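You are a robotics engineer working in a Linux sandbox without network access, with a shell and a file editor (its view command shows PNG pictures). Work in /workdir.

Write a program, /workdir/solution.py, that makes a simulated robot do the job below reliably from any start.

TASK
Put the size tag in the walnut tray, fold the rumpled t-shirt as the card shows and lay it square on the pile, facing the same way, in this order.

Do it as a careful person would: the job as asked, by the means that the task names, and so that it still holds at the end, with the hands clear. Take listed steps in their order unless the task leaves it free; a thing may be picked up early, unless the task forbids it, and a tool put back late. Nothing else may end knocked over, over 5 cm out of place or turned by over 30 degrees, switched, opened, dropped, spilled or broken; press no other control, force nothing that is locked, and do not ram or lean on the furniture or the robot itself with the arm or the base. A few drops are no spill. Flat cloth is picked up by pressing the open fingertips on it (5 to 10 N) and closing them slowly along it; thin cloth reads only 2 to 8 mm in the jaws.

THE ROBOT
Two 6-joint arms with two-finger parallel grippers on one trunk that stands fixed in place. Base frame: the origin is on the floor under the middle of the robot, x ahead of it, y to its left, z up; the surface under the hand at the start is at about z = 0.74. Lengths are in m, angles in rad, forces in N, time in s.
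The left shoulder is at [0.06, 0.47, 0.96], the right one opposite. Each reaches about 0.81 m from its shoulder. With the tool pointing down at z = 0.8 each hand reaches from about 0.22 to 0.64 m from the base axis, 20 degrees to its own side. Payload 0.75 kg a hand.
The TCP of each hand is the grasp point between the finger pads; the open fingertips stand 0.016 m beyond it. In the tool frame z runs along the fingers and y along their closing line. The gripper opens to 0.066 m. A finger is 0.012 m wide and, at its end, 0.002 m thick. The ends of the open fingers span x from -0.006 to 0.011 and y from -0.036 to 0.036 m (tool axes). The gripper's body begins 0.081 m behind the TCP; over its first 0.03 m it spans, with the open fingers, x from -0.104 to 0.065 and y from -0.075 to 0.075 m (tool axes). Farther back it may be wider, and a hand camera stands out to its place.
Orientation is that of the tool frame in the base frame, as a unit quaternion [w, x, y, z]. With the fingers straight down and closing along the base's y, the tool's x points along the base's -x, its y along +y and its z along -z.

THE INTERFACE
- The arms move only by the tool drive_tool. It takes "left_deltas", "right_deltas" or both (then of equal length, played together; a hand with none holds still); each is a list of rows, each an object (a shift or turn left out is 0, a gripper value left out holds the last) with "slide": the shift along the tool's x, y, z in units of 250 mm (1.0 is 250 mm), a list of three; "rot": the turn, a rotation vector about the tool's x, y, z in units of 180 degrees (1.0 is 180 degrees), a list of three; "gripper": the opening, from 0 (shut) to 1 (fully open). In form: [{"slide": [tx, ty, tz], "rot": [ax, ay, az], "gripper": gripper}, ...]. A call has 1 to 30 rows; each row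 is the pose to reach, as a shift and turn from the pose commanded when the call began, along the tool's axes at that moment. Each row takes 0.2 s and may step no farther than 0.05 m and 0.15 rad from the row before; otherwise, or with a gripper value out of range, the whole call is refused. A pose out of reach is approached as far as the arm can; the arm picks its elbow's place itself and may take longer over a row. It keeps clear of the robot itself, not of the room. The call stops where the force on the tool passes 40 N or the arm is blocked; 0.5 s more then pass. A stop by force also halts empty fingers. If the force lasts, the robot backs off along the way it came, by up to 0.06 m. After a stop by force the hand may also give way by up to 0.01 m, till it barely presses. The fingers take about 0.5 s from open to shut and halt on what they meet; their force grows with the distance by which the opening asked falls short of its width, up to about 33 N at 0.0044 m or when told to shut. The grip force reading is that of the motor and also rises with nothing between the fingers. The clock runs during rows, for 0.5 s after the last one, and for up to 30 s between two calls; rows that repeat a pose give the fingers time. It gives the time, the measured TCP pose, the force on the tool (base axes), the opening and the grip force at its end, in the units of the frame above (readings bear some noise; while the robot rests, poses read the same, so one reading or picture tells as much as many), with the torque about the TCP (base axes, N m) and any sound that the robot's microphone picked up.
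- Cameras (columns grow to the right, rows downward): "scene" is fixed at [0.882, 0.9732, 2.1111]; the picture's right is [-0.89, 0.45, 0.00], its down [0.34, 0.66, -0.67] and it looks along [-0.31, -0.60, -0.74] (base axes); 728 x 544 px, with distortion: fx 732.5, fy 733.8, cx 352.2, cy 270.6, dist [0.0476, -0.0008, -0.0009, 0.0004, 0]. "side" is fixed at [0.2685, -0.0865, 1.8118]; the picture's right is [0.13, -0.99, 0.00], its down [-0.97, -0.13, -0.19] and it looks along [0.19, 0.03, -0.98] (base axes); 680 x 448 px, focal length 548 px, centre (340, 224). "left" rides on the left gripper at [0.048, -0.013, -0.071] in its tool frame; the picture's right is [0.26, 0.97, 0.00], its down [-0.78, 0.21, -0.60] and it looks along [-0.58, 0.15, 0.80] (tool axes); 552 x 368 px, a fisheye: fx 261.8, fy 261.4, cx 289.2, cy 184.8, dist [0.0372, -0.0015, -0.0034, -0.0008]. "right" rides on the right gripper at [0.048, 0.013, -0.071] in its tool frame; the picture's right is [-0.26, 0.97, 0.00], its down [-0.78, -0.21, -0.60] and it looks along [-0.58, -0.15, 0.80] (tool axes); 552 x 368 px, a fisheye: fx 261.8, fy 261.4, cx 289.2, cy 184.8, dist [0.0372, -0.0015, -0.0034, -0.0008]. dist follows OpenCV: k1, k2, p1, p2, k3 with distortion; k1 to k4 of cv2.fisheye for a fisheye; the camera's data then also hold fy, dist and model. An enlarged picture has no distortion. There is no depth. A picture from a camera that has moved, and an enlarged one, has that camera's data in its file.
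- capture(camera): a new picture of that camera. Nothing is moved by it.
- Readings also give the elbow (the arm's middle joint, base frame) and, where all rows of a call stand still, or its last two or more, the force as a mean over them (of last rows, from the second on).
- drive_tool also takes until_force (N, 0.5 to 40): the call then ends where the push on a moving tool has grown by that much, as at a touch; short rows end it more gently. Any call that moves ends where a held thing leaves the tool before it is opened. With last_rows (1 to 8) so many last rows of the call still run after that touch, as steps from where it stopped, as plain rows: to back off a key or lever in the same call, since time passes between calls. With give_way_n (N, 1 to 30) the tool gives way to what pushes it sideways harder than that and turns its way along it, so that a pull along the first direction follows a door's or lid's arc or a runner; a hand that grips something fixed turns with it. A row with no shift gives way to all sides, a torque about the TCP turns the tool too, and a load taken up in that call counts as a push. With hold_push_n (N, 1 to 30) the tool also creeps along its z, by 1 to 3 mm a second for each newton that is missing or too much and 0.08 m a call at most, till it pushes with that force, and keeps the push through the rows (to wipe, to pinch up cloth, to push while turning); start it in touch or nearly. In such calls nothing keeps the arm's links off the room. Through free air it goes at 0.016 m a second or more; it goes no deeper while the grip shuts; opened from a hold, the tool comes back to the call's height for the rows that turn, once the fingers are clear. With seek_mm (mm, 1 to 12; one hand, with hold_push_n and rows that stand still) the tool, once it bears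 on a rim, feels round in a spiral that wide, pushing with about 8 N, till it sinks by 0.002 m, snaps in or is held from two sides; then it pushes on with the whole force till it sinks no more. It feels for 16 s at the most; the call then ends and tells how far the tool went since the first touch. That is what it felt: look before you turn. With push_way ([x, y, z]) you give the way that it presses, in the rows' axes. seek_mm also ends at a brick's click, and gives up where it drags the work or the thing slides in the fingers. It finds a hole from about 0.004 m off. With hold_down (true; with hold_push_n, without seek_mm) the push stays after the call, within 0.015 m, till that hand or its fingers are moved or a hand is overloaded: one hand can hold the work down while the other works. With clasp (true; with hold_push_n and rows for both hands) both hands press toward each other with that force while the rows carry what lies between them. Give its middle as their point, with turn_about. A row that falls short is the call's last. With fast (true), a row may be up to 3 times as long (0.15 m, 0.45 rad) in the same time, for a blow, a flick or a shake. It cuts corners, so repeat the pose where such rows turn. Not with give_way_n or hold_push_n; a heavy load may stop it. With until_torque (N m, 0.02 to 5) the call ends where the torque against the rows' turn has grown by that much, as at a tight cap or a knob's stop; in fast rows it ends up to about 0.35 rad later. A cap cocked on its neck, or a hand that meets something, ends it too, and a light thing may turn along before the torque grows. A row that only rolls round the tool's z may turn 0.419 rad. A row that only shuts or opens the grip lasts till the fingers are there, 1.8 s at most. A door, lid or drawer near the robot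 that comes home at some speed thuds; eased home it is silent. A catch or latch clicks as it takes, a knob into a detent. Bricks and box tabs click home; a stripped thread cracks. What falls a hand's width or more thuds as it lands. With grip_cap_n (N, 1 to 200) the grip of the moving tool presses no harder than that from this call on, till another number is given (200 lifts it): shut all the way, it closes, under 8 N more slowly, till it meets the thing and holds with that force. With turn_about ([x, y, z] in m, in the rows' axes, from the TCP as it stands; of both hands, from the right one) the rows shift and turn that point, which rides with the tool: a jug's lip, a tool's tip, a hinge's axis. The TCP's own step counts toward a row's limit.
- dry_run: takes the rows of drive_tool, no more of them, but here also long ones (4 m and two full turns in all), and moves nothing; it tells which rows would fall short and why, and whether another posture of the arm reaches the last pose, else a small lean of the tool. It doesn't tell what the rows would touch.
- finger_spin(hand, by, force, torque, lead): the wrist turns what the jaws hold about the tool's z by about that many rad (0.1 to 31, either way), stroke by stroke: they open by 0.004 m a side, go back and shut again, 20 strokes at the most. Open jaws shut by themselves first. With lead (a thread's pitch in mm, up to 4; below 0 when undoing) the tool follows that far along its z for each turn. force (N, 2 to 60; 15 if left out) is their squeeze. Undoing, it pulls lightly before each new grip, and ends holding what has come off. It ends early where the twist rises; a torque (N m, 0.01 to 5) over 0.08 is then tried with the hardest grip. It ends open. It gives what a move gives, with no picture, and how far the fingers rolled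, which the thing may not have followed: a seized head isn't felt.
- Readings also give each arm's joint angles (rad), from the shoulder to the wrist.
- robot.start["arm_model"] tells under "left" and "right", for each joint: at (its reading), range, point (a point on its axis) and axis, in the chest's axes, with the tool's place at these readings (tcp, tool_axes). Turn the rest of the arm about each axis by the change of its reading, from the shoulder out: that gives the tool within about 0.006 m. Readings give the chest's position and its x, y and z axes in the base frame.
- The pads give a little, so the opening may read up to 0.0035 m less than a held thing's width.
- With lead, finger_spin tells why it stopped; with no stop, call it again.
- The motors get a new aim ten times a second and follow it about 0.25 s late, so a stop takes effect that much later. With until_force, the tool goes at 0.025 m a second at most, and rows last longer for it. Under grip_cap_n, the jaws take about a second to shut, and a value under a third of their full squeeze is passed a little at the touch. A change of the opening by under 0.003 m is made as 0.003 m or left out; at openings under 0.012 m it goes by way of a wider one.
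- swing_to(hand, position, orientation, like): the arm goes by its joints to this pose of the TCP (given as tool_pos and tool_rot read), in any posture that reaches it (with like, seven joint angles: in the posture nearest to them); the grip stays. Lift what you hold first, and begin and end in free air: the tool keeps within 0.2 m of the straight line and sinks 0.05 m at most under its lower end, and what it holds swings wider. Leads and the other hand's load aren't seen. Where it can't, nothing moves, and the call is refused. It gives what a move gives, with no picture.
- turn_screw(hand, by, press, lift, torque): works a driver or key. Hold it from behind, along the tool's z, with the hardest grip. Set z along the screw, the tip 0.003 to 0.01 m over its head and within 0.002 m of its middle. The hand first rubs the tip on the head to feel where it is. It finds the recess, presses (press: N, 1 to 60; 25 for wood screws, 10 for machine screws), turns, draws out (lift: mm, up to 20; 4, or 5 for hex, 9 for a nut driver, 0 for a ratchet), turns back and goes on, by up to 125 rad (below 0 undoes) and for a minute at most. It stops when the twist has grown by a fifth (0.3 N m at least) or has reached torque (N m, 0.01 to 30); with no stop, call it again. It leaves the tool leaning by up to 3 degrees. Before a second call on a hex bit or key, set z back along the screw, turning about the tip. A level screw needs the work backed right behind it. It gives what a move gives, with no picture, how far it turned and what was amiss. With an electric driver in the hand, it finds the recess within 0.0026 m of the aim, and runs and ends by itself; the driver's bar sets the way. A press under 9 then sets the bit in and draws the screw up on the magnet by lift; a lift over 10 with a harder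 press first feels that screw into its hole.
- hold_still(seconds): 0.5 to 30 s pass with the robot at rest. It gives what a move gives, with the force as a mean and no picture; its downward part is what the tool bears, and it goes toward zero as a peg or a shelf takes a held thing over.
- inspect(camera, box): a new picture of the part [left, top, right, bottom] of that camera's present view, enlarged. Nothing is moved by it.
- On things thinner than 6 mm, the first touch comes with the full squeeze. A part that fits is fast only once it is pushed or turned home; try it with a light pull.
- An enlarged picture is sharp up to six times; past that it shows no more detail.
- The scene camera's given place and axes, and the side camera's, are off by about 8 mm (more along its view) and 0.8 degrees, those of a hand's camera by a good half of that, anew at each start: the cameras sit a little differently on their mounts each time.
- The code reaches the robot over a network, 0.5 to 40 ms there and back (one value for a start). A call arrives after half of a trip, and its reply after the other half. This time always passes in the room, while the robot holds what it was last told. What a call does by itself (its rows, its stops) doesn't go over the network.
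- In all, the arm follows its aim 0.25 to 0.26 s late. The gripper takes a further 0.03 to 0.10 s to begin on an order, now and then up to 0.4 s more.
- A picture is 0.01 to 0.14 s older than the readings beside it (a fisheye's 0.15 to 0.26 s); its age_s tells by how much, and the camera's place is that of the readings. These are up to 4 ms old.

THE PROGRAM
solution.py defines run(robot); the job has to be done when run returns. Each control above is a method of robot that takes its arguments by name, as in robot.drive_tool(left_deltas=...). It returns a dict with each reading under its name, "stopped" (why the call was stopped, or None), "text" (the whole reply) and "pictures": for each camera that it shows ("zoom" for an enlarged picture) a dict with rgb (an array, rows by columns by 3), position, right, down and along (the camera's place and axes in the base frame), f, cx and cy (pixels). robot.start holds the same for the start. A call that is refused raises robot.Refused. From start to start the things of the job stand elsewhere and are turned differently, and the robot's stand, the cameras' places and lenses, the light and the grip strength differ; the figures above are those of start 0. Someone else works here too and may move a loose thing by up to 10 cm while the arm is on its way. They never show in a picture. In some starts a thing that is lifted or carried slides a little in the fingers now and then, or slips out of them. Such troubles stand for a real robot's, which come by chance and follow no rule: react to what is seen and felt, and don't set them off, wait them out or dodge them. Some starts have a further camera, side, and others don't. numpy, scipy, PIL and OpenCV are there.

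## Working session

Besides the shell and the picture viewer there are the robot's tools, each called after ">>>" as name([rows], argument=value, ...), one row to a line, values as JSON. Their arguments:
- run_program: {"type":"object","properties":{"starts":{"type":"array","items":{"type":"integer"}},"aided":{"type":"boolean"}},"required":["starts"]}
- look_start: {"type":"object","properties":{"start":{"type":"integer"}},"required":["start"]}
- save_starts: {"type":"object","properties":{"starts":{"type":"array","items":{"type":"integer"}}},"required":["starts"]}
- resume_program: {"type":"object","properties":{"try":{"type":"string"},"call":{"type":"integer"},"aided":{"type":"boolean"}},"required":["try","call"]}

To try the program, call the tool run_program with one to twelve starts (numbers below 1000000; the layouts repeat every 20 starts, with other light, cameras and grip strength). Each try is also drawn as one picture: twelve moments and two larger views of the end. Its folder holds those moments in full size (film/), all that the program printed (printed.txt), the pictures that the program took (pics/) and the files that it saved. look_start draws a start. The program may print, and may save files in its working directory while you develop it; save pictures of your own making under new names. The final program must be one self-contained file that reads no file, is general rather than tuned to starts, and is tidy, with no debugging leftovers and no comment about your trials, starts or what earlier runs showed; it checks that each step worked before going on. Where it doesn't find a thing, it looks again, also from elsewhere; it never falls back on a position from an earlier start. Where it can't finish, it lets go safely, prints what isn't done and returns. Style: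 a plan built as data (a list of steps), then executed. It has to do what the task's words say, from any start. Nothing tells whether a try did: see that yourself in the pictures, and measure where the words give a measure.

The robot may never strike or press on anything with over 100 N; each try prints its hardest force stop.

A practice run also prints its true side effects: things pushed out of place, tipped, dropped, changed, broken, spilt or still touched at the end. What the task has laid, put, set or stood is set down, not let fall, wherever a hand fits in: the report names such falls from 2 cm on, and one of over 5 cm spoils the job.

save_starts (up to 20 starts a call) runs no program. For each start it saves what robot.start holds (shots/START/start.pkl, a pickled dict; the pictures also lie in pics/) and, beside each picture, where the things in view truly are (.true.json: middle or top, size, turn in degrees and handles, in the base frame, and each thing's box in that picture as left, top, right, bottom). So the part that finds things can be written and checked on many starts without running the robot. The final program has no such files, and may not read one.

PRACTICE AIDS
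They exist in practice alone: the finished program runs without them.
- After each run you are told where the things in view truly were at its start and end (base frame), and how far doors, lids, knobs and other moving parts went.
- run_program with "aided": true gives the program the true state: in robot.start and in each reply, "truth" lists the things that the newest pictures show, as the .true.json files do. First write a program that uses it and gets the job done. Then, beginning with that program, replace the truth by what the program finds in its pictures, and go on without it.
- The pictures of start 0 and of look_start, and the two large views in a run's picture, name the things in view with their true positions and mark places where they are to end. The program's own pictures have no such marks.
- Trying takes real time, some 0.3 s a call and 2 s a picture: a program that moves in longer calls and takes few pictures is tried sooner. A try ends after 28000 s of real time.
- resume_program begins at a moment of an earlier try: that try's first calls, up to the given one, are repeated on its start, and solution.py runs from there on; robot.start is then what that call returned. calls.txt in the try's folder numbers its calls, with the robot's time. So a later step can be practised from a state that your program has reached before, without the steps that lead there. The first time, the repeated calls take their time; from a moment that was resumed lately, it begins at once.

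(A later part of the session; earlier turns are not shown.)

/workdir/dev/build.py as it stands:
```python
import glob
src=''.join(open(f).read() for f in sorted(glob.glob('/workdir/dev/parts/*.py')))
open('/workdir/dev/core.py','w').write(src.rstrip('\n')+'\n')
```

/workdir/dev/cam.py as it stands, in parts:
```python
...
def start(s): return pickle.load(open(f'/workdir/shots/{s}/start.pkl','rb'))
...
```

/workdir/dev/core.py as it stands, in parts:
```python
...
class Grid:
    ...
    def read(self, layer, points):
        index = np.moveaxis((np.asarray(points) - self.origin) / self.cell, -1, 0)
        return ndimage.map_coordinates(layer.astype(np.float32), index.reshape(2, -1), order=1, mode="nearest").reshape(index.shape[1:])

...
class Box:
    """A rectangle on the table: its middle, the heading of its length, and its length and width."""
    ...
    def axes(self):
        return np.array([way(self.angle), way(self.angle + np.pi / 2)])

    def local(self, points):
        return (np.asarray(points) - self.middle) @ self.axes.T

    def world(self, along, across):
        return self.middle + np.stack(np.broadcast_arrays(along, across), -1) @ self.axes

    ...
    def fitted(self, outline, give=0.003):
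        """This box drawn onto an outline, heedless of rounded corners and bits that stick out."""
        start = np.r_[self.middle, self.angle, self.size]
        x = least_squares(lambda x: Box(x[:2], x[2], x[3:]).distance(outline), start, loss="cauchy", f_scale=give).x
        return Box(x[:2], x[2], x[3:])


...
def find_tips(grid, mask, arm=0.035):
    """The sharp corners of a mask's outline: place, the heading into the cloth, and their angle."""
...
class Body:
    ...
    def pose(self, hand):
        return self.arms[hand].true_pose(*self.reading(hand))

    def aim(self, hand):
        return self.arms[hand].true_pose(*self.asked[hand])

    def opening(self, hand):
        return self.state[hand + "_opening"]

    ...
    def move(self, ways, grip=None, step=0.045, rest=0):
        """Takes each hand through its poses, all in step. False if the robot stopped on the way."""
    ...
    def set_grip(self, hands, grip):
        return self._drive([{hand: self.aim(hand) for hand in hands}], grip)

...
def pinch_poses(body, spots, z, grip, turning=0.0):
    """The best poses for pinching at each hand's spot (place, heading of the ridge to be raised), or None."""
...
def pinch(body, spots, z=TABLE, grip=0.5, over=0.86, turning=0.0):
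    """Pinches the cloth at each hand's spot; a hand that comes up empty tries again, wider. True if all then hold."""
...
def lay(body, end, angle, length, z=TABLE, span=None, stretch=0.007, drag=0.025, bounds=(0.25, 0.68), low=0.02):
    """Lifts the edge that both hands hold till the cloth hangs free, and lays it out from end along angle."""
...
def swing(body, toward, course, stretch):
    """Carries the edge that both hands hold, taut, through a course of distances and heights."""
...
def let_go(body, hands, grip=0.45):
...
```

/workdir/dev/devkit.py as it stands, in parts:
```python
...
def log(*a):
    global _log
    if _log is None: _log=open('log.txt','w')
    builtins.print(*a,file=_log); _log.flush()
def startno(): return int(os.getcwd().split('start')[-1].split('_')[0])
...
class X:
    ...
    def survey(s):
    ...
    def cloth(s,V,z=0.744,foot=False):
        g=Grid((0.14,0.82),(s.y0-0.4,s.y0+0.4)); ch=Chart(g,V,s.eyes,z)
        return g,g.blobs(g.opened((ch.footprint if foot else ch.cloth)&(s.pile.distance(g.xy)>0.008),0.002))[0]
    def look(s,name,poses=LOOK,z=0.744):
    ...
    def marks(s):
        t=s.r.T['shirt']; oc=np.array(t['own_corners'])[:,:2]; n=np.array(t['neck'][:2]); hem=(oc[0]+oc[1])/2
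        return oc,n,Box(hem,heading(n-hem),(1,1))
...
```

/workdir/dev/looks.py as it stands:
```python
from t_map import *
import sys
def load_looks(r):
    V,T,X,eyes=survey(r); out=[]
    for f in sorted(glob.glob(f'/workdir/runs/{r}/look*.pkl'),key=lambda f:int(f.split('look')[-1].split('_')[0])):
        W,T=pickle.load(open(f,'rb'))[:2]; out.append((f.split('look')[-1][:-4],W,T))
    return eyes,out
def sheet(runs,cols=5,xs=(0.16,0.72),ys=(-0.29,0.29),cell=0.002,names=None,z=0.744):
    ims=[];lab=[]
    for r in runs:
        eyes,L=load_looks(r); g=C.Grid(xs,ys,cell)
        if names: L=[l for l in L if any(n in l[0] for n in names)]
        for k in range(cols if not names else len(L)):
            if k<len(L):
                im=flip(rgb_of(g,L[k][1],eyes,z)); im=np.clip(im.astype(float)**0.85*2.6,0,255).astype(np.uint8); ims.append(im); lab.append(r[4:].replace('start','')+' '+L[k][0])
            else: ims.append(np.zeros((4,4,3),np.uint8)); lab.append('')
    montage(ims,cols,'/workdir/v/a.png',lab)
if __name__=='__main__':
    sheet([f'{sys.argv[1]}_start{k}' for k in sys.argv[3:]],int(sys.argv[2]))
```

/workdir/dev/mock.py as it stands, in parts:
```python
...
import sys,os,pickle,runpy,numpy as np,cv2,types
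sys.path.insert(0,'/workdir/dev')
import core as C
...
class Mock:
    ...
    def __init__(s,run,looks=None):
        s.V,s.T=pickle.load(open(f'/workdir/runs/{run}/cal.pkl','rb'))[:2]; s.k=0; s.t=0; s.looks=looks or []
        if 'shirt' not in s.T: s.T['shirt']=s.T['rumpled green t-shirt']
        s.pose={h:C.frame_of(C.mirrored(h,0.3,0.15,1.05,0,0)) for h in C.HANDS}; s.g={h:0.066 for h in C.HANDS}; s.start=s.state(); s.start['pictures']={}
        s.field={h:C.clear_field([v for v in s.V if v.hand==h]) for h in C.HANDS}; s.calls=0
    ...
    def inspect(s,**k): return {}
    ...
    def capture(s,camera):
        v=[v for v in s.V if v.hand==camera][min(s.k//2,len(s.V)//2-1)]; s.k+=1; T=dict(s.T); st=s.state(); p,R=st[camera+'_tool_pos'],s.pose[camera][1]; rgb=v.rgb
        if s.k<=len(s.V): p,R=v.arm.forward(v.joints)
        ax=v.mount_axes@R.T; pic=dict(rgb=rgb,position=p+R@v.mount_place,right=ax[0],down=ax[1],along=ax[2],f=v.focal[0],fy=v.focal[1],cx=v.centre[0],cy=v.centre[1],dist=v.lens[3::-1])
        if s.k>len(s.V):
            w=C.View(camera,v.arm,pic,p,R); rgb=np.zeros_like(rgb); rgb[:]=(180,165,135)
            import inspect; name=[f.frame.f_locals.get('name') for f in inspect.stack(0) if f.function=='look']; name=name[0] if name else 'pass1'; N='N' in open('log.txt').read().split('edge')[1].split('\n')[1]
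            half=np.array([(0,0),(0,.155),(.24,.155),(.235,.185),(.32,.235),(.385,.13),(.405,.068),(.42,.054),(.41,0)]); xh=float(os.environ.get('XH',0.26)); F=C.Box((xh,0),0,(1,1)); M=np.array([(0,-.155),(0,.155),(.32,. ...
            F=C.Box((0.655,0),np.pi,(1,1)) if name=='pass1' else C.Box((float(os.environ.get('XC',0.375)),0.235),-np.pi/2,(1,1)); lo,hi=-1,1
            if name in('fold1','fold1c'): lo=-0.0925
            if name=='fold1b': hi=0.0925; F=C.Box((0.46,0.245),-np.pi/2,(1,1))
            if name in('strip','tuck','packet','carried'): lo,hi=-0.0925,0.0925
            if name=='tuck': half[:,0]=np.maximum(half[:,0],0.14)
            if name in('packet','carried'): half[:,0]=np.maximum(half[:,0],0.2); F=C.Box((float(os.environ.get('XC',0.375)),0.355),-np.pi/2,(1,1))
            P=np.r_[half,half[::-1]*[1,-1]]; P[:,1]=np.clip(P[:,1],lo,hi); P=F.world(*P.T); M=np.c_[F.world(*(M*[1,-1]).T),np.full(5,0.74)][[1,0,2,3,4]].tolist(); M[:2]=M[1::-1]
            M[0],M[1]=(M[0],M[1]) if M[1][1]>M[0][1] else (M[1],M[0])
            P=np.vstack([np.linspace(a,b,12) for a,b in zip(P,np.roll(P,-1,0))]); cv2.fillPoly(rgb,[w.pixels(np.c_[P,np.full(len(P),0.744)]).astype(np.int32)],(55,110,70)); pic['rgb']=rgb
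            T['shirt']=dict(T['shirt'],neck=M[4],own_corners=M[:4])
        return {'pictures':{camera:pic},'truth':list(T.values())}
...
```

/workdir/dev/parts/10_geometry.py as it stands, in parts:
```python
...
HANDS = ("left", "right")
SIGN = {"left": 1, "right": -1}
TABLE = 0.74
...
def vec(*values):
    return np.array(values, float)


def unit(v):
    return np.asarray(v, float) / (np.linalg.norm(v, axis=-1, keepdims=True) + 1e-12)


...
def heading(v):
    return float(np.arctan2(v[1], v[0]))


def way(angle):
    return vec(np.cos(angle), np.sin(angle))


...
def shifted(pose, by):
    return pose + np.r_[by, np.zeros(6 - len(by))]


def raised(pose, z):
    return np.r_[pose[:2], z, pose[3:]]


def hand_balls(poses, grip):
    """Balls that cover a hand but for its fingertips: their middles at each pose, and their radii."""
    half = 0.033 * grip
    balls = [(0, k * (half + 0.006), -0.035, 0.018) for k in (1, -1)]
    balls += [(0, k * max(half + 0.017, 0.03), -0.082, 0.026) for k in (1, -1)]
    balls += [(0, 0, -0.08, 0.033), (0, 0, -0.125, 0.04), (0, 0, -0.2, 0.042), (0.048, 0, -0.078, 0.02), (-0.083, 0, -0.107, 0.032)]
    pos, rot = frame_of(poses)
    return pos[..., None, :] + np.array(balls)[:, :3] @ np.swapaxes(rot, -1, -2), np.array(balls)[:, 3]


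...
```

View /workdir/v/a.png

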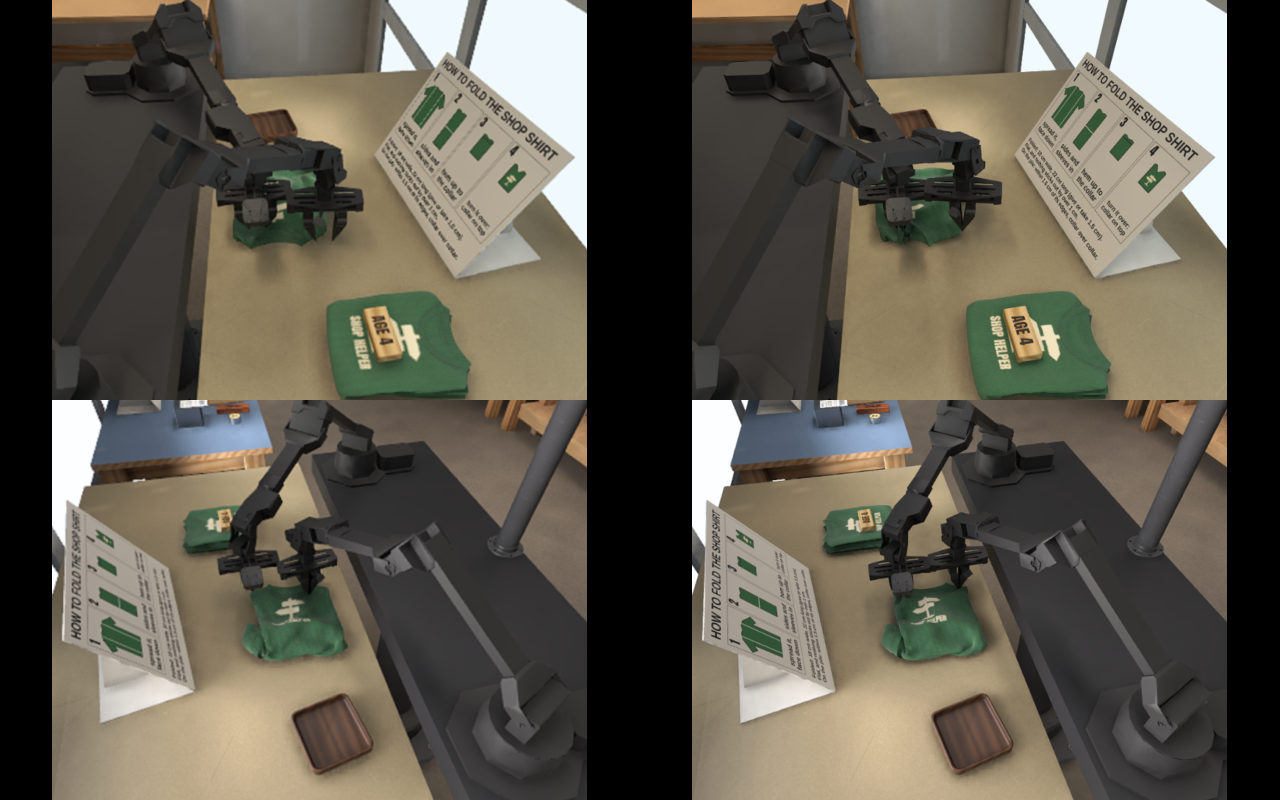

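```bash
cd /workdir; cp solution.py dev/exp019.py; python3 - <<'E'
p='dev/parts/10_geometry.py'; s=open(p).read()
s=s.replace("""    balls += [(0, k * max(half + 0.017, 0.03), -0.082, 0.026) for k in (1, -1)]
""","""    balls += [(0, k * max(half + 0.017, 0.03), -0.082, 0.026) for k in (1, -1)] + [(0, k * 0.06, -0.096, 0.021) for k in (1, -1)]
""")
open(p,'w').write(s)
p='dev/mock.py'; s=open(p).read()
a=s.index("            F=C.Box((0.655,0)"); b=s.index("            P=np.r_[half")
s=s[:a]+"""            xc=float(os.environ.get('XC',0.375)); F=C.Box((xc-0.11,0),0,(1,1)) if name=='pass1' else C.Box((0.5 if name=='turned' else xc,-0.195),np.pi/2,(1,1)); lo,hi=-1,1
            if name=='turned': lo=-0.125
            if name=='fold1': hi=0.0925
            if name in('strip','tuck','packet','carried','mid','wing1','wing2'): lo,hi=-0.0925,0.0925
            if name=='tuck': half[:,0]=np.maximum(half[:,0],0.14)
            if name in('packet','carried','mid','wing1','wing2'): half[:,0]=np.maximum(half[:,0],0.2)
            if name in('packet','carried'): F=C.Box((xc,-0.31),np.pi/2,(1,1))
"""+s[b:]
open(p,'w').write(s)
E
cat > solution.py <<'E'
import sys; sys.path.insert(0,'/workdir/dev')
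from devkit import *
class U(X):
    def release(s,d,wipe,grip=0.35):
        b=s.b
        b.set_grip(HANDS,grip); b.move({h:[shifted(b.aim(h),np.r_[wipe*d,0.003])] for h in HANDS},step=0.02)
        let_go(b,HANDS,grip)
    def far(s,y):
        if not s.card: return 0.69
        f=s.card.world(-0.1,np.array([-1,1])*max(s.card.size[1],0.43)/2)
        return min(0.69,np.interp(y,f[:,1],f[:,0])-0.02)
    def p1(s):
        g,m=s.cloth(s.V,foot=True); tips=find_tips(g,m)
        l,r=max(((l,r) for l in tips for r in tips if l[0][1]-r[0][1]>0.08),key=lambda p:p[0][0][1]-p[1][0][1]-1.5*(p[0][0][0]+p[1][0][0])-0.05*(p[0][2]+p[1][2]))
        pinch(s.b,{h:(t[0]+0.012*way(t[1]),t[1]) for h,t in zip(HANDS,(l,r))},grip=0.55,over=0.88)
        lay(s.b,vec(max(0.262,s.edge),s.y0),0,0.4,span=0.155,bounds=(0.245,min(0.69,s.far(0)+0.01))); let_go(s.b,HANDS)
    def ends(s,F,w):
        L=F.local(s.g.xy[s.m]); u=L[np.abs(L[:,1]-w)<0.004,0]; return u.min(),u.max()
    def turn_over(s,w,Y):
        b=s.b; oc,n,_=s.marks(); a=heading(n-oc[1])+0.361; F=Box(n,a,(1,1)); log('|nA|',np.linalg.norm(n-oc[1]),np.degrees(a)); lo,hi=s.ends(F,w)
        for hem in (0.02,0.03,0.04,0.05,0.065):
            p=F.world(lo+hem,w)
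            if p[0]>s.edge+0.012 and pinch_poses(b,{'right':(p,a)},TABLE,0.5,1.57): break
        for top in (0.016,0.025,0.035,0.05,0.065):
            c=F.world(hi-top,w)
            if pinch_poses(b,{'left':(c,a)},TABLE,0.5,1.57): break
        log('turn',hem,top,p,c); pinch(b,{'left':(c,a),'right':(p,a)},grip=0.5,turning=1.57)
        x=min(0.65,s.far(0.17)-0.01,s.far(-0.17)-0.01)
        lay(b,vec(x,Y+hem+np.linalg.norm(p-c)/2),np.pi,0.21+w,drag=0.02,bounds=(0.245,0.7)); s.release(vec(1,0),0.015)
    def edge_frame(s,k,lo=15,hi=65):
        o=s.o; ys=np.linspace(np.percentile(o[:,1],lo),np.percentile(o[:,1],hi),25); xs=[k*(k*o[np.abs(o[:,1]-y)<0.004,0]).min() for y in ys]; m,c=np.polyfit(ys,xs,1); y=ys.mean()
        return Box((m*y+c,y),heading((m,1)),(1,1))
    def line(s,F,w,top=0.016,hem=0.022):
        lo,hi=s.ends(F,w); c,p=F.world(hi-top,w),F.world(lo+hem,w); log('line',np.degrees(F.angle),c,p,'neck',F.local(s.marks()[1]))
        pinch(s.b,{'left':(c,F.angle),'right':(p,F.angle)},grip=0.5); return np.linalg.norm(c-p)
    def fold1(s,xn,Y,f=0.095):
        F=s.edge_frame(-1,18,70); wn=F.local(s.marks()[1])[1]; D=s.line(F,wn+f)
        lay(s.b,vec(xn,Y+0.022+D/2),0,0.3,drag=0.035,bounds=(0.25,min(s.far(0),0.66))); s.release(vec(-1,0),0.03)
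    def fold2(s,W=0.188):
        F=s.edge_frame(1,22,78); s.line(F,-W); d=F.axes[1]
        swing(s.b,d,[(0.034,0.06),(0.082,0.116),(0.136,0.18),(0.094,0.116),(0.046,0.06),(0.006,0.02)],0.007); s.release(-d,0.03)
    def box(s):
        B=Box(s.g.xy[s.m].mean(0),np.pi/2,(np.ptp(s.o[:,1]),0.185)).fitted(s.o); L=B.local(s.o); log('box',B.middle,np.degrees(B.angle),B.size,np.ptp(L,axis=0),'neck',B.local(s.marks()[1])); return B,L
    def pair(s,B,u,w,far,grip=0.5,turning=0):
        pinch(s.b,{h:(B.world(u,(-1 if h==far else 1)*w),B.angle+np.pi/2) for h in HANDS},grip=grip,turning=turning,over=0.87)
    def swung(s,d,course,stretch,at):
        b=s.b; held={h:np.r_[b.pose(h)[:3],b.aim(h)[3:]] for h in HANDS}; line=unit(held['left'][:2]-held['right'][:2])
        for part in (course[:at],course[at:]):
            W={h:[raised(shifted(held[h],SIGN[h]*stretch*line+o*d),TABLE+up) for o,up in part] for h in HANDS}; ok=b.move(W,step=0.035)
            log('swung',ok,[b.opening(h) for h in HANDS],{h:b.pose(h)-W[h][-1] for h in HANDS})
            if part is not None and at: s.zoom((b.pose('left')[:2]+b.pose('right')[:2])/2,0.83); at=0
    def tuck(s,l,w):
        b=s.b; B,L=s.box(); u=L[:,0].max()-0.42+l; s.pair(B,u,w,'left')
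        s.swung(B.axes[0],[(0,0.03),(0.3*l,0.55*l+0.01),(0.75*l,0.95*l+0.01),(l+0.01,l+0.018),(0.75*l,0.9*l),(0.4*l,0.62*l),(0.12*l,0.25*l+0.012),(-0.005,0.024)],0.003,4); s.release(-B.axes[0],0.025,0.4)
    def roll(s,down,w,grip,Lp=0.218):
        b=s.b; B,L=s.box(); fold=-B.size[0]/2; hi=L[:,0].max(); D=hi-fold-Lp; top=hi-down; s.pair(B,top,w,'left',grip); R=top-fold-0.006; F1=R+D; a=R-D; log('roll',R,D)
        s.swung(-B.axes[0],[(0,0.035),(0.15*R,0.5*R),(0.5*R,0.86*R),(R+0.01,R+0.02),(F1+0.035,a+0.005),(F1-0.3*a,0.94*a),(F1-0.62*a,0.58*a),(F1-0.86*a,0.25*a+0.012),(F1-a,0.03)],0.003,5); s.release(B.axes[0],0.025,0.4)
    def wing(s,B,k,h):
        L=B.local(s.g.xy[s.m]); w=k*0.094; u=L[np.abs(L[:,1]-w)<0.004,0].max()-0.025; lo=L[:,0].min()+0.025; d=-k*B.axes[1]; log('wing',k,(k*L[:,1]).max()-0.094)
        pinch(s.b,{'left':(B.world(u,w),B.angle),'right':(B.world(lo,w-k*0.015),B.angle)},grip=0.5)
        swing(s.b,d,[(0.01,0.045),(0.04,h),(0.055,h),(0.02,0.6*h),(0.0,0.028)],0.003); s.release(-d,0.02,0.4)
    def carry(s,down,w,grip,B=None,end=(0.54,-0.03)):
        b=s.b; B1,L=s.box(); B=B or B1; L=B.local(s.o); top=L[:,0].max()-down; s.pair(B,top,w,'right',grip,-1.57)
        lay(b,vec(*end),np.pi,top-L[:,0].min(),stretch=0.003,drag=0.02,low=0.03); s.release(vec(1,0),0.025,0.45)
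    def zoom(s,c,z=0.76):
        p=s.r.start['pictures'].get('scene')
        if p:
            d=np.r_[c,z]-p['position']; u=p['f']*(d@p['right'])/(d@p['along'])+p['cx']; v=p['f']*(d@p['down'])/(d@p['along'])+p['cy']
            s.r.inspect(camera='scene',box=[int(u-96),int(v-72),int(u+96),int(v+72)])
@guarded
def run(r):
    K=startno(); x=U(r); x.survey(); x.y0={11:0.04,2:0.07,7:0.02,8:-0.01}.get(K%20,0.0); Y=-0.19
    wt,l,down,w,grip={13:(.125,.14,.05,.066,.5),33:(.0925,.125,.06,.055,.6),53:(.125,.21,.05,.066,.6),11:(.125,.15,.04,.066,.7),31:(.135,.13,.05,.055,.8),8:(.125,.16,.06,.066,.5),28:(.11,.21,.06,.06,.7),9:(.125,.15,.05,.06,.7),29:(.11,.135,.07,.05,.6),7:(.125,.125,.05,.066,.7),27:(.135,.15,.035,.07,.6),48:(.125,.14,.06,.06,1.0)}[K]
    log(wt,l,down,w,grip); xn=max(0.285,x.edge+0.035)
    x.p1(); x.look('pass1'); x.y0=0.015; x.turn_over(wt,Y); x.look('turned'); x.fold1(xn,Y); x.look('fold1'); x.fold2(); x.look('strip'); B=None
    if l<0.2:
        x.tuck(l,0.066); x.look('tuck',z=0.75); x.roll(down,w,grip); x.look('packet',z=0.752)
    else:
        B,_=x.box(); x.tuck(l,0.066); x.look('mid',z=0.752); x.wing(B,-1,0.085); x.wing(B,1,0.085); x.look('wing2',z=0.752)
    x.zoom(x.g.xy[x.m].mean(0)); x.carry(down,w,grip,B); x.y0=-0.03; x.look('carried',z=0.752); x.zoom(x.g.xy[x.m].mean(0))
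E
cd dev; python3 build.py; for k in 13 33 53 29; do XC=$([ $k = 29 ] && echo 0.415 || echo 0.375) python3 mock.py 018_start$([ $k = 29 ] && echo 9 || echo 13) $k 20000 | grep -E "calls|CRASH|Error|Failed|poses|roll|File" | cut -c1-250; done
```

```text
calls 95 t 162.5
poses {'left': array([ 0.398 ,  0.1346,  0.7568, -1.1836,  0.0604, -0.1482]), 'right': array([ 0.4917, -0.0267,  0.7571,  1.8055, -0.0744,  0.3112])}
poses {'left': array([ 0.6281,  0.1253,  0.7569, -0.0396,  0.5196, -0.0206]), 'right': array([0.2808, 0.1229, 0.7571, 0.4079, 0.3305, 0.1428])}
poses {'left': array([ 0.4052,  0.185 ,  0.756 , -1.5902, -0.    , -0.    ]), 'right': array([ 0.4072, -0.175 ,  0.756 ,  1.6042, -0.    ,  0.    ])}
poses {'left': array([ 0.4718,  0.185 ,  0.756 , -1.6053, -0.    , -0.    ]), 'right': array([ 0.4724, -0.175 ,  0.756 ,  1.5209,  0.    ,  0.    ])}
poses {'left': array([ 0.4381, -0.0539,  0.7571, -0.4415,  0.3255, -0.1538]), 'right': array([ 0.3017, -0.0573,  0.7564,  0.0242,  0.6398,  0.0155])}
poses {'left': array([0.442 , 0.1736, 0.756 , 0.0402, 0.    , 0.    ]), 'right': array([0.3023, 0.1665, 0.7562, 0.6999, 0.5201, 0.438 ])}
roll 0.2263951546732847 0.06439515467328469
poses {'left': array([ 0.3024,  0.0612,  0.7567, -0.0206,  0.5599, -0.0115]), 'right': array([0.4381, 0.0583, 0.7571, 0.5463, 0.3076, 0.187 ])}
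calls 95 t 160.70000000000005
poses {'left': array([ 0.398 ,  0.1346,  0.7568, -1.1836,  0.0604, -0.1482]), 'right': array([ 0.4917, -0.0267,  0.7571,  1.8055, -0.0744,  0.3112])}
poses {'left': array([ 0.6346,  0.0933,  0.7555, -0.0723,  0.7979, -0.0578]), 'right': array([ 0.2816,  0.0927,  0.757 , -0.0111,  0.28  , -0.0031])}
poses {'left': array([ 0.4052,  0.185 ,  0.756 , -1.5902, -0.    , -0.    ]), 'right': array([ 0.4072, -0.175 ,  0.756 ,  1.6042, -0.    ,  0.    ])}
poses {'left': array([ 0.4718,  0.185 ,  0.756 , -1.6053, -0.    , -0.    ]), 'right': array([ 0.4724, -0.175 ,  0.756 ,  1.5209,  0.    ,  0.    ])}
poses {'left': array([ 0.4375, -0.0677,  0.757 , -0.5547,  0.374 , -0.2317]), 'right': array([ 0.3018, -0.0721,  0.7564,  0.0075,  0.64  ,  0.0048])}
poses {'left': array([0.4311, 0.1636, 0.756 , 0.0097, 0.    , 0.    ]), 'right': array([0.3118, 0.157 , 0.7557, 0.5796, 0.6359, 0.4163])}
roll 0.21639515467328468 0.06439515467328469
poses {'left': array([ 0.3119,  0.0511,  0.7562, -0.0121,  0.68  , -0.0082]), 'right': array([0.4279, 0.0493, 0.757 , 0.451 , 0.252 , 0.122 ])}
CRASH
calls 93 t 152.3
poses {'left': array([ 0.398 ,  0.1346,  0.7568, -1.1836,  0.0604, -0.1482]), 'right': array([ 0.4917, -0.0267,  0.7571,  1.8055, -0.0744,  0.3112])}
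poses {'left': array([ 0.6281,  0.1253,  0.7569, -0.0396,  0.5196, -0.0206]), 'right': array([0.2808, 0.1229, 0.7571, 0.4079, 0.3305, 0.1428])}
poses {'left': array([ 0.4052,  0.185 ,  0.756 , -1.5902, -0.    , -0.    ]), 'right': array([ 0.4072, -0.175 ,  0.756 ,  1.6042, -0.    ,  0.    ])}
poses {'left': array([ 0.4718,  0.185 ,  0.756 , -1.6053, -0.    , -0.    ]), 'right': array([ 0.4724, -0.175 ,  0.756 ,  1.5209,  0.    ,  0.    ])}
poses {'left': array([0.4422, 0.0136, 0.7562, 0.0272, 0.04  , 0.0011]), 'right': array([ 0.3052,  0.013 ,  0.7571, -0.0083,  0.36  , -0.003 ])}
poses {'left': array([0.4701, 0.156 , 0.756 , 1.5465, 0.    , 0.    ]), 'right': array([ 0.4559,  0.0189,  0.7571,  1.5953, -0.0078,  0.3199])}
poses {'left': array([ 0.2818,  0.1708,  0.757 , -1.5432,  0.0122, -0.4398]), 'right': array([0.2975, 0.018 , 0.7571, 1.5214, 0.0158, 0.3196])}
CRASH Traceback (most recent call last):
  File "/workdir/dev/devkit.py", line 35, in run
  File "/workdir/solution.py", line 80, in run
  File "/workdir/solution.py", line 63, in carry
  File "/workdir/solution.py", line 45, in pair
  File "/workdir/dev/core.py", line 666, in pinch
    raise Failed("the cloth lies out of reach")
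core.Failed: the cloth lies out of reach
calls 99 t 186.29999999999998
poses {'left': array([ 0.5108,  0.137 ,  0.7569, -1.5407,  0.006 , -0.1999]), 'right': array([ 0.533 , -0.041 ,  0.7571,  1.4424,  0.0461,  0.357 ])}
poses {'left': array([ 0.6664,  0.1127,  0.7551, -0.2275,  0.8184, -0.1894]), 'right': array([0.3174, 0.1085, 0.757 , 0.2438, 0.427 , 0.1062])}
poses {'left': array([ 0.4052,  0.187 ,  0.756 , -1.5868, -0.    , -0.    ]), 'right': array([ 0.4072, -0.175 ,  0.756 ,  1.6043, -0.    ,  0.    ])}
poses {'left': array([ 0.5074,  0.187 ,  0.756 , -1.5639,  0.    , -0.    ]), 'right': array([ 0.5105, -0.173 ,  0.756 ,  1.5828, -0.    ,  0.    ])}
poses {'left': array([ 0.4731, -0.0556,  0.7569, -0.5001,  0.4563, -0.2494]), 'right': array([ 0.3412, -0.0602,  0.757 ,  3.1583,  0.4399,  0.0073])}
poses {'left': array([0.4625, 0.1557, 0.756 , 0.0369, 0.    , 0.    ]), 'right': array([0.3535, 0.1486, 0.7557, 0.6201, 0.6185, 0.4416])}
roll 0.2063527964776232 0.06435279647762324
poses {'left': array([0.3512, 0.0405, 0.7551, 0.0444, 0.8392, 0.0373]), 'right': array([0.4579, 0.0395, 0.7571, 0.4035, 0.3311, 0.1414])}
```

```bash
cd /workdir; python3 - <<'E'
p='solution.py'; s=open(p).read()
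s=s.replace("def tuck(s,l,w):","def tuck(s,l,w,back=0):")
s=s.replace("(l+0.01,l+0.018),(0.75*l,0.9*l),(0.4*l,0.62*l),(0.12*l,0.25*l+0.012),(-0.005,0.024)]","(l+0.01-back,l+0.018),(0.75*l-back,0.9*l),(0.4*l-back,0.62*l),(0.12*l-back,0.25*l+0.012),(-0.005-back,0.024)]")
s=s.replace("B,_=x.box(); x.tuck(l,0.066); x.look('mid',z=0.752);","B,_=x.box(); x.tuck(l,0.066,0.09); x.look('mid',z=0.752);")
open(p,'w').write(s)
p='dev/mock.py'; s=open(p).read()
s=s.replace("if name in('packet','carried'): F=","if name in('packet','carried','mid','wing2'): F=")
open(p,'w').write(s)
E
cd dev; for k in 53 28 48 27 9 7; do XC=$([ $k = 9 ] && echo 0.415 || echo 0.375) python3 mock.py 018_start$([ $k = 9 ] && echo 9 || echo 13) $k 20000 | grep -E "calls|CRASH|Error|Failed|File" | cut -c1-250; done
```

```text
calls 105 t 173.9
calls 105 t 173.50000000000006
calls 95 t 161.90000000000006
calls 94 t 161.60000000000005
calls 99 t 187.29999999999998
calls 95 t 161.70000000000002
```

>>> run_program(starts=[13,33,53,11,31,8,28,9,29,7,27,48], aided=true)

```text
start 13: the program ran to its end; ended at 213 s after 140 calls; force stops 0; side effects: none; picture: runs/020_start13/film.png
truly, at the start (base frame, m): size tag middle [0.394, -0.37, 0.791], turned -67.0 degrees; walnut tray top [0.341, 0.335, 0.745], turned -58.0 degrees; rumpled green t-shirt middle [0.482, 0.085, 0.773], its own corners (two of the hem, then the upper outer ends) [[0.461, -0.008, 0.742], [0.379, 0.149, 0.745], [0.454, 0.147, 0.741], [0.493, 0.066, 0.741]], the middle of its top edge [0.476, 0.152, 0.742], 18% lying open; folded green t-shirt middle [0.419, -0.367, 0.771], turned -72.0 degrees; walnut tray middle [0.341, 0.335, 0.751], turned -58.0 degrees; folded green t-shirt middle [0.428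, -0.357, 0.75], turned -74.0 degrees
truly, at the end (base frame, m): size tag middle [0.394, -0.37, 0.791], turned -67.0 degrees; walnut tray top [0.341, 0.335, 0.745], turned -58.0 degrees; rumpled green t-shirt middle [0.442, 0.012, 0.756], its own corners (two of the hem, then the upper outer ends) [[0.335, 0.077, 0.741], [0.497, 0.102, 0.748], [0.462, -0.098, 0.741], [0.46, -0.015, 0.756]], the middle of its top edge [0.543, -0.036, 0.742], 31% lying open; folded green t-shirt middle [0.419, -0.367, 0.771], turned -72.0 degrees; folded green t-shirt middle [0.428, -0.357, 0.75], turned -74.0 degrees; walnut tray middle [0.341, 0.335, 0.751], turned -58.0 degrees

start 33: the program ran to its end; ended at 214 s after 139 calls; force stops 0; side effects: none; picture: runs/020_start33/film.png
truly, at the start (base frame, m): size tag middle [0.394, -0.37, 0.791], turned -67.0 degrees; walnut tray top [0.341, 0.335, 0.745], turned -58.0 degrees; rumpled green t-shirt middle [0.482, 0.085, 0.773], its own corners (two of the hem, then the upper outer ends) [[0.461, -0.008, 0.742], [0.379, 0.149, 0.745], [0.454, 0.147, 0.741], [0.493, 0.066, 0.741]], the middle of its top edge [0.476, 0.152, 0.742], 18% lying open; walnut tray middle [0.341, 0.335, 0.751], turned -58.0 degrees; folded green t-shirt middle [0.419, -0.367, 0.771], turned -72.0 degrees; folded green t-shirt middle [0.428, -0.357, 0.75], turned -74.0 degrees
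truly, at the end (base frame, m): size tag middle [0.394, -0.37, 0.791], turned -67.0 degrees; walnut tray top [0.341, 0.335, 0.745], turned -58.0 degrees; rumpled green t-shirt middle [0.44, 0.001, 0.756], its own corners (two of the hem, then the upper outer ends) [[0.254, 0.068, 0.742], [0.388, 0.024, 0.741], [0.48, -0.016, 0.741], [0.477, 0.047, 0.743]], the middle of its top edge [0.56, -0.062, 0.742], 32% lying open; folded green t-shirt middle [0.419, -0.367, 0.771], turned -72.0 degrees; folded green t-shirt middle [0.428, -0.357, 0.75], turned -74.0 degrees; walnut tray middle [0.341, 0.335, 0.751], turned -58.0 degrees

start 53: the program ran to its end; ended at 220 s after 168 calls; force stops 0; side effects: none; picture: runs/020_start53/film.png
truly, at the start (base frame, m): size tag middle [0.394, -0.37, 0.791], turned -67.0 degrees; walnut tray top [0.34, 0.335, 0.745], turned -58.0 degrees; rumpled green t-shirt middle [0.482, 0.085, 0.773], its own corners (two of the hem, then the upper outer ends) [[0.461, -0.007, 0.742], [0.379, 0.149, 0.745], [0.454, 0.147, 0.741], [0.493, 0.066, 0.741]], the middle of its top edge [0.476, 0.152, 0.742], 18% lying open; walnut tray middle [0.34, 0.335, 0.751], turned -58.0 degrees; folded green t-shirt middle [0.419, -0.367, 0.771], turned -72.0 degrees; folded green t-shirt middle [0.428, -0.356, 0.75], turned -74.0 degrees
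truly, at the end (base frame, m): size tag middle [0.394, -0.37, 0.791], turned -67.0 degrees; walnut tray top [0.34, 0.335, 0.745], turned -58.0 degrees; rumpled green t-shirt middle [0.347, 0.039, 0.749], its own corners (two of the hem, then the upper outer ends) [[0.304, -0.185, 0.742], [0.391, -0.181, 0.742], [0.34, 0.136, 0.745], [0.385, 0.146, 0.741]], the middle of its top edge [0.357, 0.233, 0.742], 56% lying open; walnut tray middle [0.34, 0.335, 0.751], turned -58.0 degrees; folded green t-shirt middle [0.419, -0.367, 0.771], turned -72.0 degrees; folded green t-shirt middle [0.428, -0.356, 0.75], turned -74.0 degrees
CRASH

start 11: the program ran to its end; ended at 230 s after 138 calls; force stops 0; side effects: none; picture: runs/020_start11/film.png
truly, at the start (base frame, m): size tag middle [0.372, -0.328, 0.791], turned -113.0 degrees; walnut tray top [0.424, 0.411, 0.745], turned -88.0 degrees; rumpled green t-shirt middle [0.397, 0.12, 0.773], its own corners (two of the hem, then the upper outer ends) [[0.319, 0.065, 0.742], [0.363, 0.236, 0.745], [0.417, 0.185, 0.741], [0.392, 0.099, 0.741]], the middle of its top edge [0.436, 0.174, 0.742], 18% lying open; walnut tray middle [0.424, 0.411, 0.751], turned -88.0 degrees; folded green t-shirt middle [0.391, -0.344, 0.771], turned -117.0 degrees; folded green t-shirt middle [0.4, -0.34, 0.75], turned -120.0 degrees
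truly, at the end (base frame, m): size tag middle [0.372, -0.328, 0.791], turned -113.0 degrees; walnut tray top [0.424, 0.411, 0.745], turned -88.0 degrees; rumpled green t-shirt middle [0.42, 0.018, 0.755], its own corners (two of the hem, then the upper outer ends) [[0.27, 0.124, 0.742], [0.415, 0.056, 0.741], [0.445, -0.093, 0.745], [0.413, 0.13, 0.742]], the middle of its top edge [0.567, -0.036, 0.742], 38% lying open; folded green t-shirt middle [0.391, -0.344, 0.771], turned -117.0 degrees; folded green t-shirt middle [0.4, -0.34, 0.75], turned -120.0 degrees; walnut tray middle [0.424, 0.411, 0.751], turned -88.0 degrees

start 31: the program ran to its end; ended at 227 s after 138 calls; force stops 0; side effects: none; picture: runs/020_start31/film.png
truly, at the start (base frame, m): size tag middle [0.372, -0.328, 0.791], turned -113.0 degrees; walnut tray top [0.424, 0.411, 0.745], turned -88.0 degrees; rumpled green t-shirt middle [0.397, 0.12, 0.773], its own corners (two of the hem, then the upper outer ends) [[0.319, 0.065, 0.742], [0.363, 0.236, 0.745], [0.417, 0.185, 0.741], [0.392, 0.099, 0.741]], the middle of its top edge [0.436, 0.174, 0.742], 18% lying open; folded green t-shirt middle [0.391, -0.344, 0.771], turned -117.0 degrees; folded green t-shirt middle [0.4, -0.34, 0.75], turned -120.0 degrees; walnut tray middle [0.424, 0.411, 0.751], turned -88.0 degrees
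truly, at the end (base frame, m): size tag middle [0.372, -0.328, 0.791], turned -113.0 degrees; walnut tray top [0.424, 0.411, 0.745], turned -88.0 degrees; rumpled green t-shirt middle [0.498, -0.012, 0.756], its own corners (two of the hem, then the upper outer ends) [[0.606, 0.081, 0.747], [0.526, -0.14, 0.742], [0.376, -0.126, 0.751], [0.504, -0.015, 0.745]], the middle of its top edge [0.578, -0.047, 0.744], 29% lying open; folded green t-shirt middle [0.391, -0.344, 0.771], turned -117.0 degrees; folded green t-shirt middle [0.4, -0.34, 0.75], turned -120.0 degrees

start 8: the program ran to its end; ended at 230 s after 139 calls; force stops 0; side effects: none; picture: runs/020_start8/film.png
truly, at the start (base frame, m): size tag middle [0.501, -0.35, 0.791], turned -86.0 degrees; walnut tray top [0.351, 0.353, 0.745], turned -79.0 degrees; rumpled green t-shirt middle [0.443, 0.085, 0.773], its own corners (two of the hem, then the upper outer ends) [[0.364, 0.033, 0.742], [0.412, 0.203, 0.745], [0.465, 0.15, 0.741], [0.437, 0.064, 0.741]], the middle of its top edge [0.484, 0.139, 0.742], 18% lying open; walnut tray middle [0.351, 0.353, 0.751], turned -79.0 degrees; folded green t-shirt middle [0.525, -0.356, 0.771], turned -91.0 degrees; folded green t-shirt middle [0.536, -0.354, 0.75], turned -94.0 degrees; folding card middle [0.743, 0.002, 0.873], turned -81.0 degrees
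truly, at the end (base frame, m): size tag middle [0.501, -0.35, 0.791], turned -86.0 degrees; walnut tray top [0.351, 0.353, 0.745], turned -79.0 degrees; rumpled green t-shirt middle [0.453, -0.025, 0.761], its own corners (two of the hem, then the upper outer ends) [[0.521, -0.063, 0.741], [0.49, -0.078, 0.744], [0.469, -0.109, 0.741], [0.379, 0.115, 0.742]], the middle of its top edge [0.551, -0.009, 0.745], 29% lying open; folded green t-shirt middle [0.525, -0.356, 0.771], turned -91.0 degrees; walnut tray middle [0.351, 0.353, 0.751], turned -79.0 degrees; folded green t-shirt middle [0.536, -0.354, 0.75], turned -94.0 degrees

start 28: the program ran to its end; ended at 249 s after 146 calls; force stops 0; side effects: none; picture: runs/020_start28/film.png
truly, at the start (base frame, m): size tag middle [0.501, -0.35, 0.791], turned -86.0 degrees; walnut tray top [0.351, 0.353, 0.745], turned -79.0 degrees; rumpled green t-shirt middle [0.443, 0.085, 0.773], its own corners (two of the hem, then the upper outer ends) [[0.364, 0.033, 0.742], [0.412, 0.203, 0.745], [0.465, 0.15, 0.741], [0.437, 0.065, 0.741]], the middle of its top edge [0.484, 0.139, 0.742], 18% lying open; walnut tray middle [0.351, 0.353, 0.751], turned -79.0 degrees; folded green t-shirt middle [0.526, -0.356, 0.771], turned -91.0 degrees; folded green t-shirt middle [0.536, -0.354, 0.75], turned -94.0 degrees
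truly, at the end (base frame, m): size tag middle [0.501, -0.35, 0.791], turned -86.0 degrees; walnut tray top [0.351, 0.353, 0.745], turned -79.0 degrees; rumpled green t-shirt middle [0.485, 0.005, 0.758], its own corners (two of the hem, then the upper outer ends) [[0.517, 0.02, 0.745], [0.503, 0.086, 0.761], [0.552, -0.033, 0.742], [0.556, 0.005, 0.745]], the middle of its top edge [0.595, -0.022, 0.742], 30% lying open; walnut tray middle [0.351, 0.353, 0.751], turned -79.0 degrees; folded green t-shirt middle [0.526, -0.356, 0.771], turned -91.0 degrees; folded green t-shirt middle [0.536, -0.354, 0.75], turned -94.0 degrees

start 9: the program ran to its end; ended at 180 s after 134 calls; force stops 0; side effects: none; picture: runs/020_start9/film.png
truly, at the start (base frame, m): size tag middle [0.524, -0.396, 0.791], turned -105.0 degrees; walnut tray top [0.559, 0.411, 0.745], turned -56.0 degrees; rumpled green t-shirt middle [0.578, 0.055, 0.773], its own corners (two of the hem, then the upper outer ends) [[0.523, -0.022, 0.742], [0.508, 0.155, 0.745], [0.576, 0.124, 0.741], [0.58, 0.034, 0.741]], the middle of its top edge [0.598, 0.12, 0.742], 18% lying open; folded green t-shirt middle [0.546, -0.409, 0.771], turned -110.0 degrees; folded green t-shirt middle [0.555, -0.406, 0.75], turned -113.0 degrees
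truly, at the end (base frame, m): size tag middle [0.524, -0.396, 0.791], turned -105.0 degrees; walnut tray top [0.559, 0.411, 0.745], turned -56.0 degrees; rumpled green t-shirt middle [0.417, 0.034, 0.747], its own corners (two of the hem, then the upper outer ends) [[0.339, -0.191, 0.75], [0.49, -0.184, 0.742], [0.39, 0.145, 0.746], [0.435, 0.139, 0.741]], the middle of its top edge [0.414, 0.231, 0.742], 58% lying open; walnut tray middle [0.559, 0.411, 0.751], turned -56.0 degrees
CRASH

start 29: the program ran to its end; ended at 178 s after 134 calls; force stops 0; side effects: none; picture: runs/020_start29/film.png
truly, at the start (base frame, m): size tag middle [0.524, -0.396, 0.791], turned -105.0 degrees; walnut tray top [0.559, 0.411, 0.745], turned -56.0 degrees; rumpled green t-shirt middle [0.578, 0.055, 0.773], its own corners (two of the hem, then the upper outer ends) [[0.523, -0.022, 0.742], [0.508, 0.155, 0.745], [0.576, 0.124, 0.741], [0.58, 0.034, 0.741]], the middle of its top edge [0.598, 0.12, 0.742], 18% lying open; walnut tray middle [0.559, 0.411, 0.751], turned -56.0 degrees; folded green t-shirt middle [0.546, -0.409, 0.771], turned -110.0 degrees; folded green t-shirt middle [0.555, -0.406, 0.75], turned -113.0 degrees
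truly, at the end (base frame, m): size tag middle [0.524, -0.396, 0.791], turned -105.0 degrees; walnut tray top [0.559, 0.411, 0.745], turned -56.0 degrees; rumpled green t-shirt middle [0.402, 0.02, 0.747], its own corners (two of the hem, then the upper outer ends) [[0.362, -0.218, 0.742], [0.476, -0.182, 0.742], [0.42, 0.148, 0.741], [0.424, 0.118, 0.745]], the middle of its top edge [0.378, 0.214, 0.742], 56% lying open; walnut tray middle [0.559, 0.411, 0.751], turned -56.0 degrees; folded green t-shirt middle [0.546, -0.409, 0.771], turned -110.0 degrees; folded green t-shirt middle [0.555, -0.406, 0.75], turned -113.0 degrees
CRASH

start 7: the program ran to its end; ended at 57 s after 41 calls; force stops 0; side effects: none; picture: runs/020_start7/film.png
truly, at the start (base frame, m): size tag middle [0.484, -0.407, 0.791], turned -59.0 degrees; walnut tray top [0.416, 0.365, 0.745], turned -57.0 degrees; rumpled green t-shirt middle [0.49, 0.068, 0.773], its own corners (two of the hem, then the upper outer ends) [[0.425, -0.001, 0.742], [0.433, 0.175, 0.745], [0.496, 0.136, 0.741], [0.489, 0.046, 0.741]], the middle of its top edge [0.518, 0.129, 0.742], 18% lying open; folded green t-shirt middle [0.509, -0.4, 0.771], turned -63.0 degrees; folded green t-shirt middle [0.515, -0.396, 0.75], turned -66.0 degrees; walnut tray middle [0.416, 0.365, 0.751], turned -57.0 degrees
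truly, at the end (base frame, m): size tag middle [0.484, -0.407, 0.791], turned -59.0 degrees; walnut tray top [0.416, 0.365, 0.745], turned -57.0 degrees; rumpled green t-shirt middle [0.398, 0.028, 0.745], its own corners (two of the hem, then the upper outer ends) [[0.285, -0.117, 0.743], [0.27, 0.175, 0.742], [0.464, 0.182, 0.742], [0.524, -0.192, 0.749]], the middle of its top edge [0.586, 0.051, 0.742], 79% lying open; walnut tray middle [0.416, 0.365, 0.751], turned -57.0 degrees; folding card middle [0.745, 0.013, 0.873], turned -102.0 degrees; folded green t-shirt middle [0.509, -0.4, 0.771], turned -63.0 degrees; folded green t-shirt middle [0.515, -0.396, 0.75], turned -66.0 degrees
CRASH

start 27: the program ran to its end; ended at 199 s after 124 calls; force stops 0; side effects: none; picture: runs/020_start27/film.png
truly, at the start (base frame, m): size tag middle [0.484, -0.407, 0.791], turned -59.0 degrees; walnut tray top [0.416, 0.365, 0.745], turned -57.0 degrees; rumpled green t-shirt middle [0.49, 0.068, 0.773], its own corners (two of the hem, then the upper outer ends) [[0.425, -0.001, 0.742], [0.433, 0.175, 0.745], [0.496, 0.136, 0.741], [0.489, 0.046, 0.741]], the middle of its top edge [0.518, 0.129, 0.742], 18% lying open; folded green t-shirt middle [0.509, -0.4, 0.771], turned -63.0 degrees; folded green t-shirt middle [0.515, -0.396, 0.75], turned -66.0 degrees; walnut tray middle [0.416, 0.365, 0.751], turned -57.0 degrees; folding card middle [0.745, 0.013, 0.873], turned -102.0 degrees
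truly, at the end (base frame, m): size tag middle [0.484, -0.407, 0.791], turned -59.0 degrees; walnut tray top [0.416, 0.365, 0.745], turned -57.0 degrees; rumpled green t-shirt middle [0.352, -0.02, 0.755], its own corners (two of the hem, then the upper outer ends) [[0.233, 0.081, 0.747], [0.413, 0.019, 0.742], [0.508, -0.066, 0.741], [0.227, -0.084, 0.745]], the middle of its top edge [0.356, 0.084, 0.75], 34% lying open; walnut tray middle [0.416, 0.365, 0.751], turned -57.0 degrees; folding card middle [0.746, 0.013, 0.873], turned -102.0 degrees; folded green t-shirt middle [0.509, -0.4, 0.771], turned -63.0 degrees; folded green t-shirt middle [0.515, -0.396, 0.75], turned -66.0 degrees
CRASH

start 48: the program ran to its end; ended at 233 s after 143 calls; force stops 0; side effects: none; picture: runs/020_start48/film.png
truly, at the start (base frame, m): size tag middle [0.501, -0.35, 0.791], turned -86.0 degrees; walnut tray top [0.351, 0.353, 0.745], turned -79.0 degrees; rumpled green t-shirt middle [0.443, 0.085, 0.773], its own corners (two of the hem, then the upper outer ends) [[0.364, 0.033, 0.742], [0.412, 0.203, 0.745], [0.465, 0.15, 0.741], [0.437, 0.064, 0.741]], the middle of its top edge [0.484, 0.139, 0.742], 18% lying open; walnut tray middle [0.351, 0.353, 0.751], turned -79.0 degrees; folded green t-shirt middle [0.525, -0.356, 0.771], turned -91.0 degrees; folded green t-shirt middle [0.536, -0.354, 0.75], turned -94.0 degrees
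truly, at the end (base frame, m): size tag middle [0.501, -0.35, 0.791], turned -86.0 degrees; walnut tray top [0.351, 0.353, 0.745], turned -79.0 degrees; rumpled green t-shirt middle [0.526, -0.013, 0.759], its own corners (two of the hem, then the upper outer ends) [[0.569, 0.032, 0.741], [0.591, -0.086, 0.742], [0.542, -0.02, 0.753], [0.522, -0.035, 0.748]], the middle of its top edge [0.58, -0.02, 0.746], 24% lying open; walnut tray middle [0.351, 0.353, 0.751], turned -79.0 degrees; folded green t-shirt middle [0.525, -0.356, 0.771], turned -91.0 degrees; folded green t-shirt middle [0.536, -0.354, 0.75], turned -94.0 degrees
```

```bash
cd /workdir/dev; cp ../solution.py exp020.py; python3 -c "
from looks import *
sheet([f'020_start{k}' for k in (13,33,11,31,8,48)],7,xs=(0.2,0.7),ys=(-0.27,0.27),cell=0.0021)"; cp ../v/a.png ../v/b.png; python3 -c "
from looks import *
sheet([f'020_start{k}' for k in (28,53,9,29,27,7)],7,xs=(0.2,0.7),ys=(-0.27,0.27),cell=0.0021)"; for k in 53 9 29 7 27; do echo == $k; tail -5 ../runs/020_start$k/log.txt | head -3 | cut -c1-200; grep -E "STOPPED|note" ../runs/020_start$k/log.txt | cut -c1-200 | head -3; done
```

```text
== 53
Refused: it found no way there; nothing moved
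  note 143.5 ['right hand out of reach, approached as far as the arm can: row 12 (row 12: joint 6 at its end (1 is at the shoulder); short by 0.001 m and 0.052 rad)']
  note 144.2 ['right hand out of reach, approached as far as the arm can: row 1 (row 1: joint 6 at its end (1 is at the shoulder); short by 0.002 m and 0.122 rad)']
  note 145.1 ['right hand out of reach, approached as far as the arm can: row 1 (row 1: joint 6 at its end (1 is at the shoulder); short by 0.002 m and 0.122 rad)']
== 9
  File "/workdir/dev/core.py", line 548, in _settled
    raise Failed("no room or reach for " + " and ".join(f"the {h} hand at {np.round(p[:3], 2)}" for h, p in wanted.items()))
core.Failed: no room or reach for the left hand at [ 0.47 -0.21  1.11] and the right hand at [ 0.32 -0.29  1.11]
  note 140.9 ['right hand out of reach, approached as far as the arm can: row 16 (row 16: joint 6 at its end (1 is at the shoulder); short by 0.002 m and 0.122 rad)']
  note 142.0 ['right hand out of reach, approached as far as the arm can: row 3 (row 3: joint 6 at its end (1 is at the shoulder); short by 0.002 m and 0.105 rad)']
  note 142.8 ['right hand out of reach, approached as far as the arm can: row 1 (row 1: joint 6 at its end (1 is at the shoulder); short by 0.001 m and 0.105 rad)']
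== 29
  File "/workdir/dev/core.py", line 548, in _settled
    raise Failed("no room or reach for " + " and ".join(f"the {h} hand at {np.round(p[:3], 2)}" for h, p in wanted.items()))
core.Failed: no room or reach for the left hand at [ 0.48 -0.22  1.04] and the right hand at [ 0.34 -0.32  1.04]
  note 135.2 ['right hand out of reach, approached as far as the arm can: row 13 (row 13: joint 6 at its end (1 is at the shoulder); short by 0.002 m and 0.105 rad)']
  note 136.0 ['right hand out of reach, approached as far as the arm can: row 1 (row 1: joint 6 at its end (1 is at the shoulder); short by 0.002 m and 0.105 rad)']
  note 136.8 ['right hand out of reach, approached as far as the arm can: row 1 (row 1: joint 6 at its end (1 is at the shoulder); short by 0.002 m and 0.105 rad)']
== 7
  File "/workdir/dev/core.py", line 666, in pinch
    raise Failed("the cloth lies out of reach")
core.Failed: the cloth lies out of reach
== 27
  File "/workdir/dev/core.py", line 666, in pinch
    raise Failed("the cloth lies out of reach")
core.Failed: the cloth lies out of reach
  note 139.3 ['left hand out of reach, approached as far as the arm can: row 16 (row 16: the arm would meet the other arm; short by 0.015 m and 0.087 rad)']
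```

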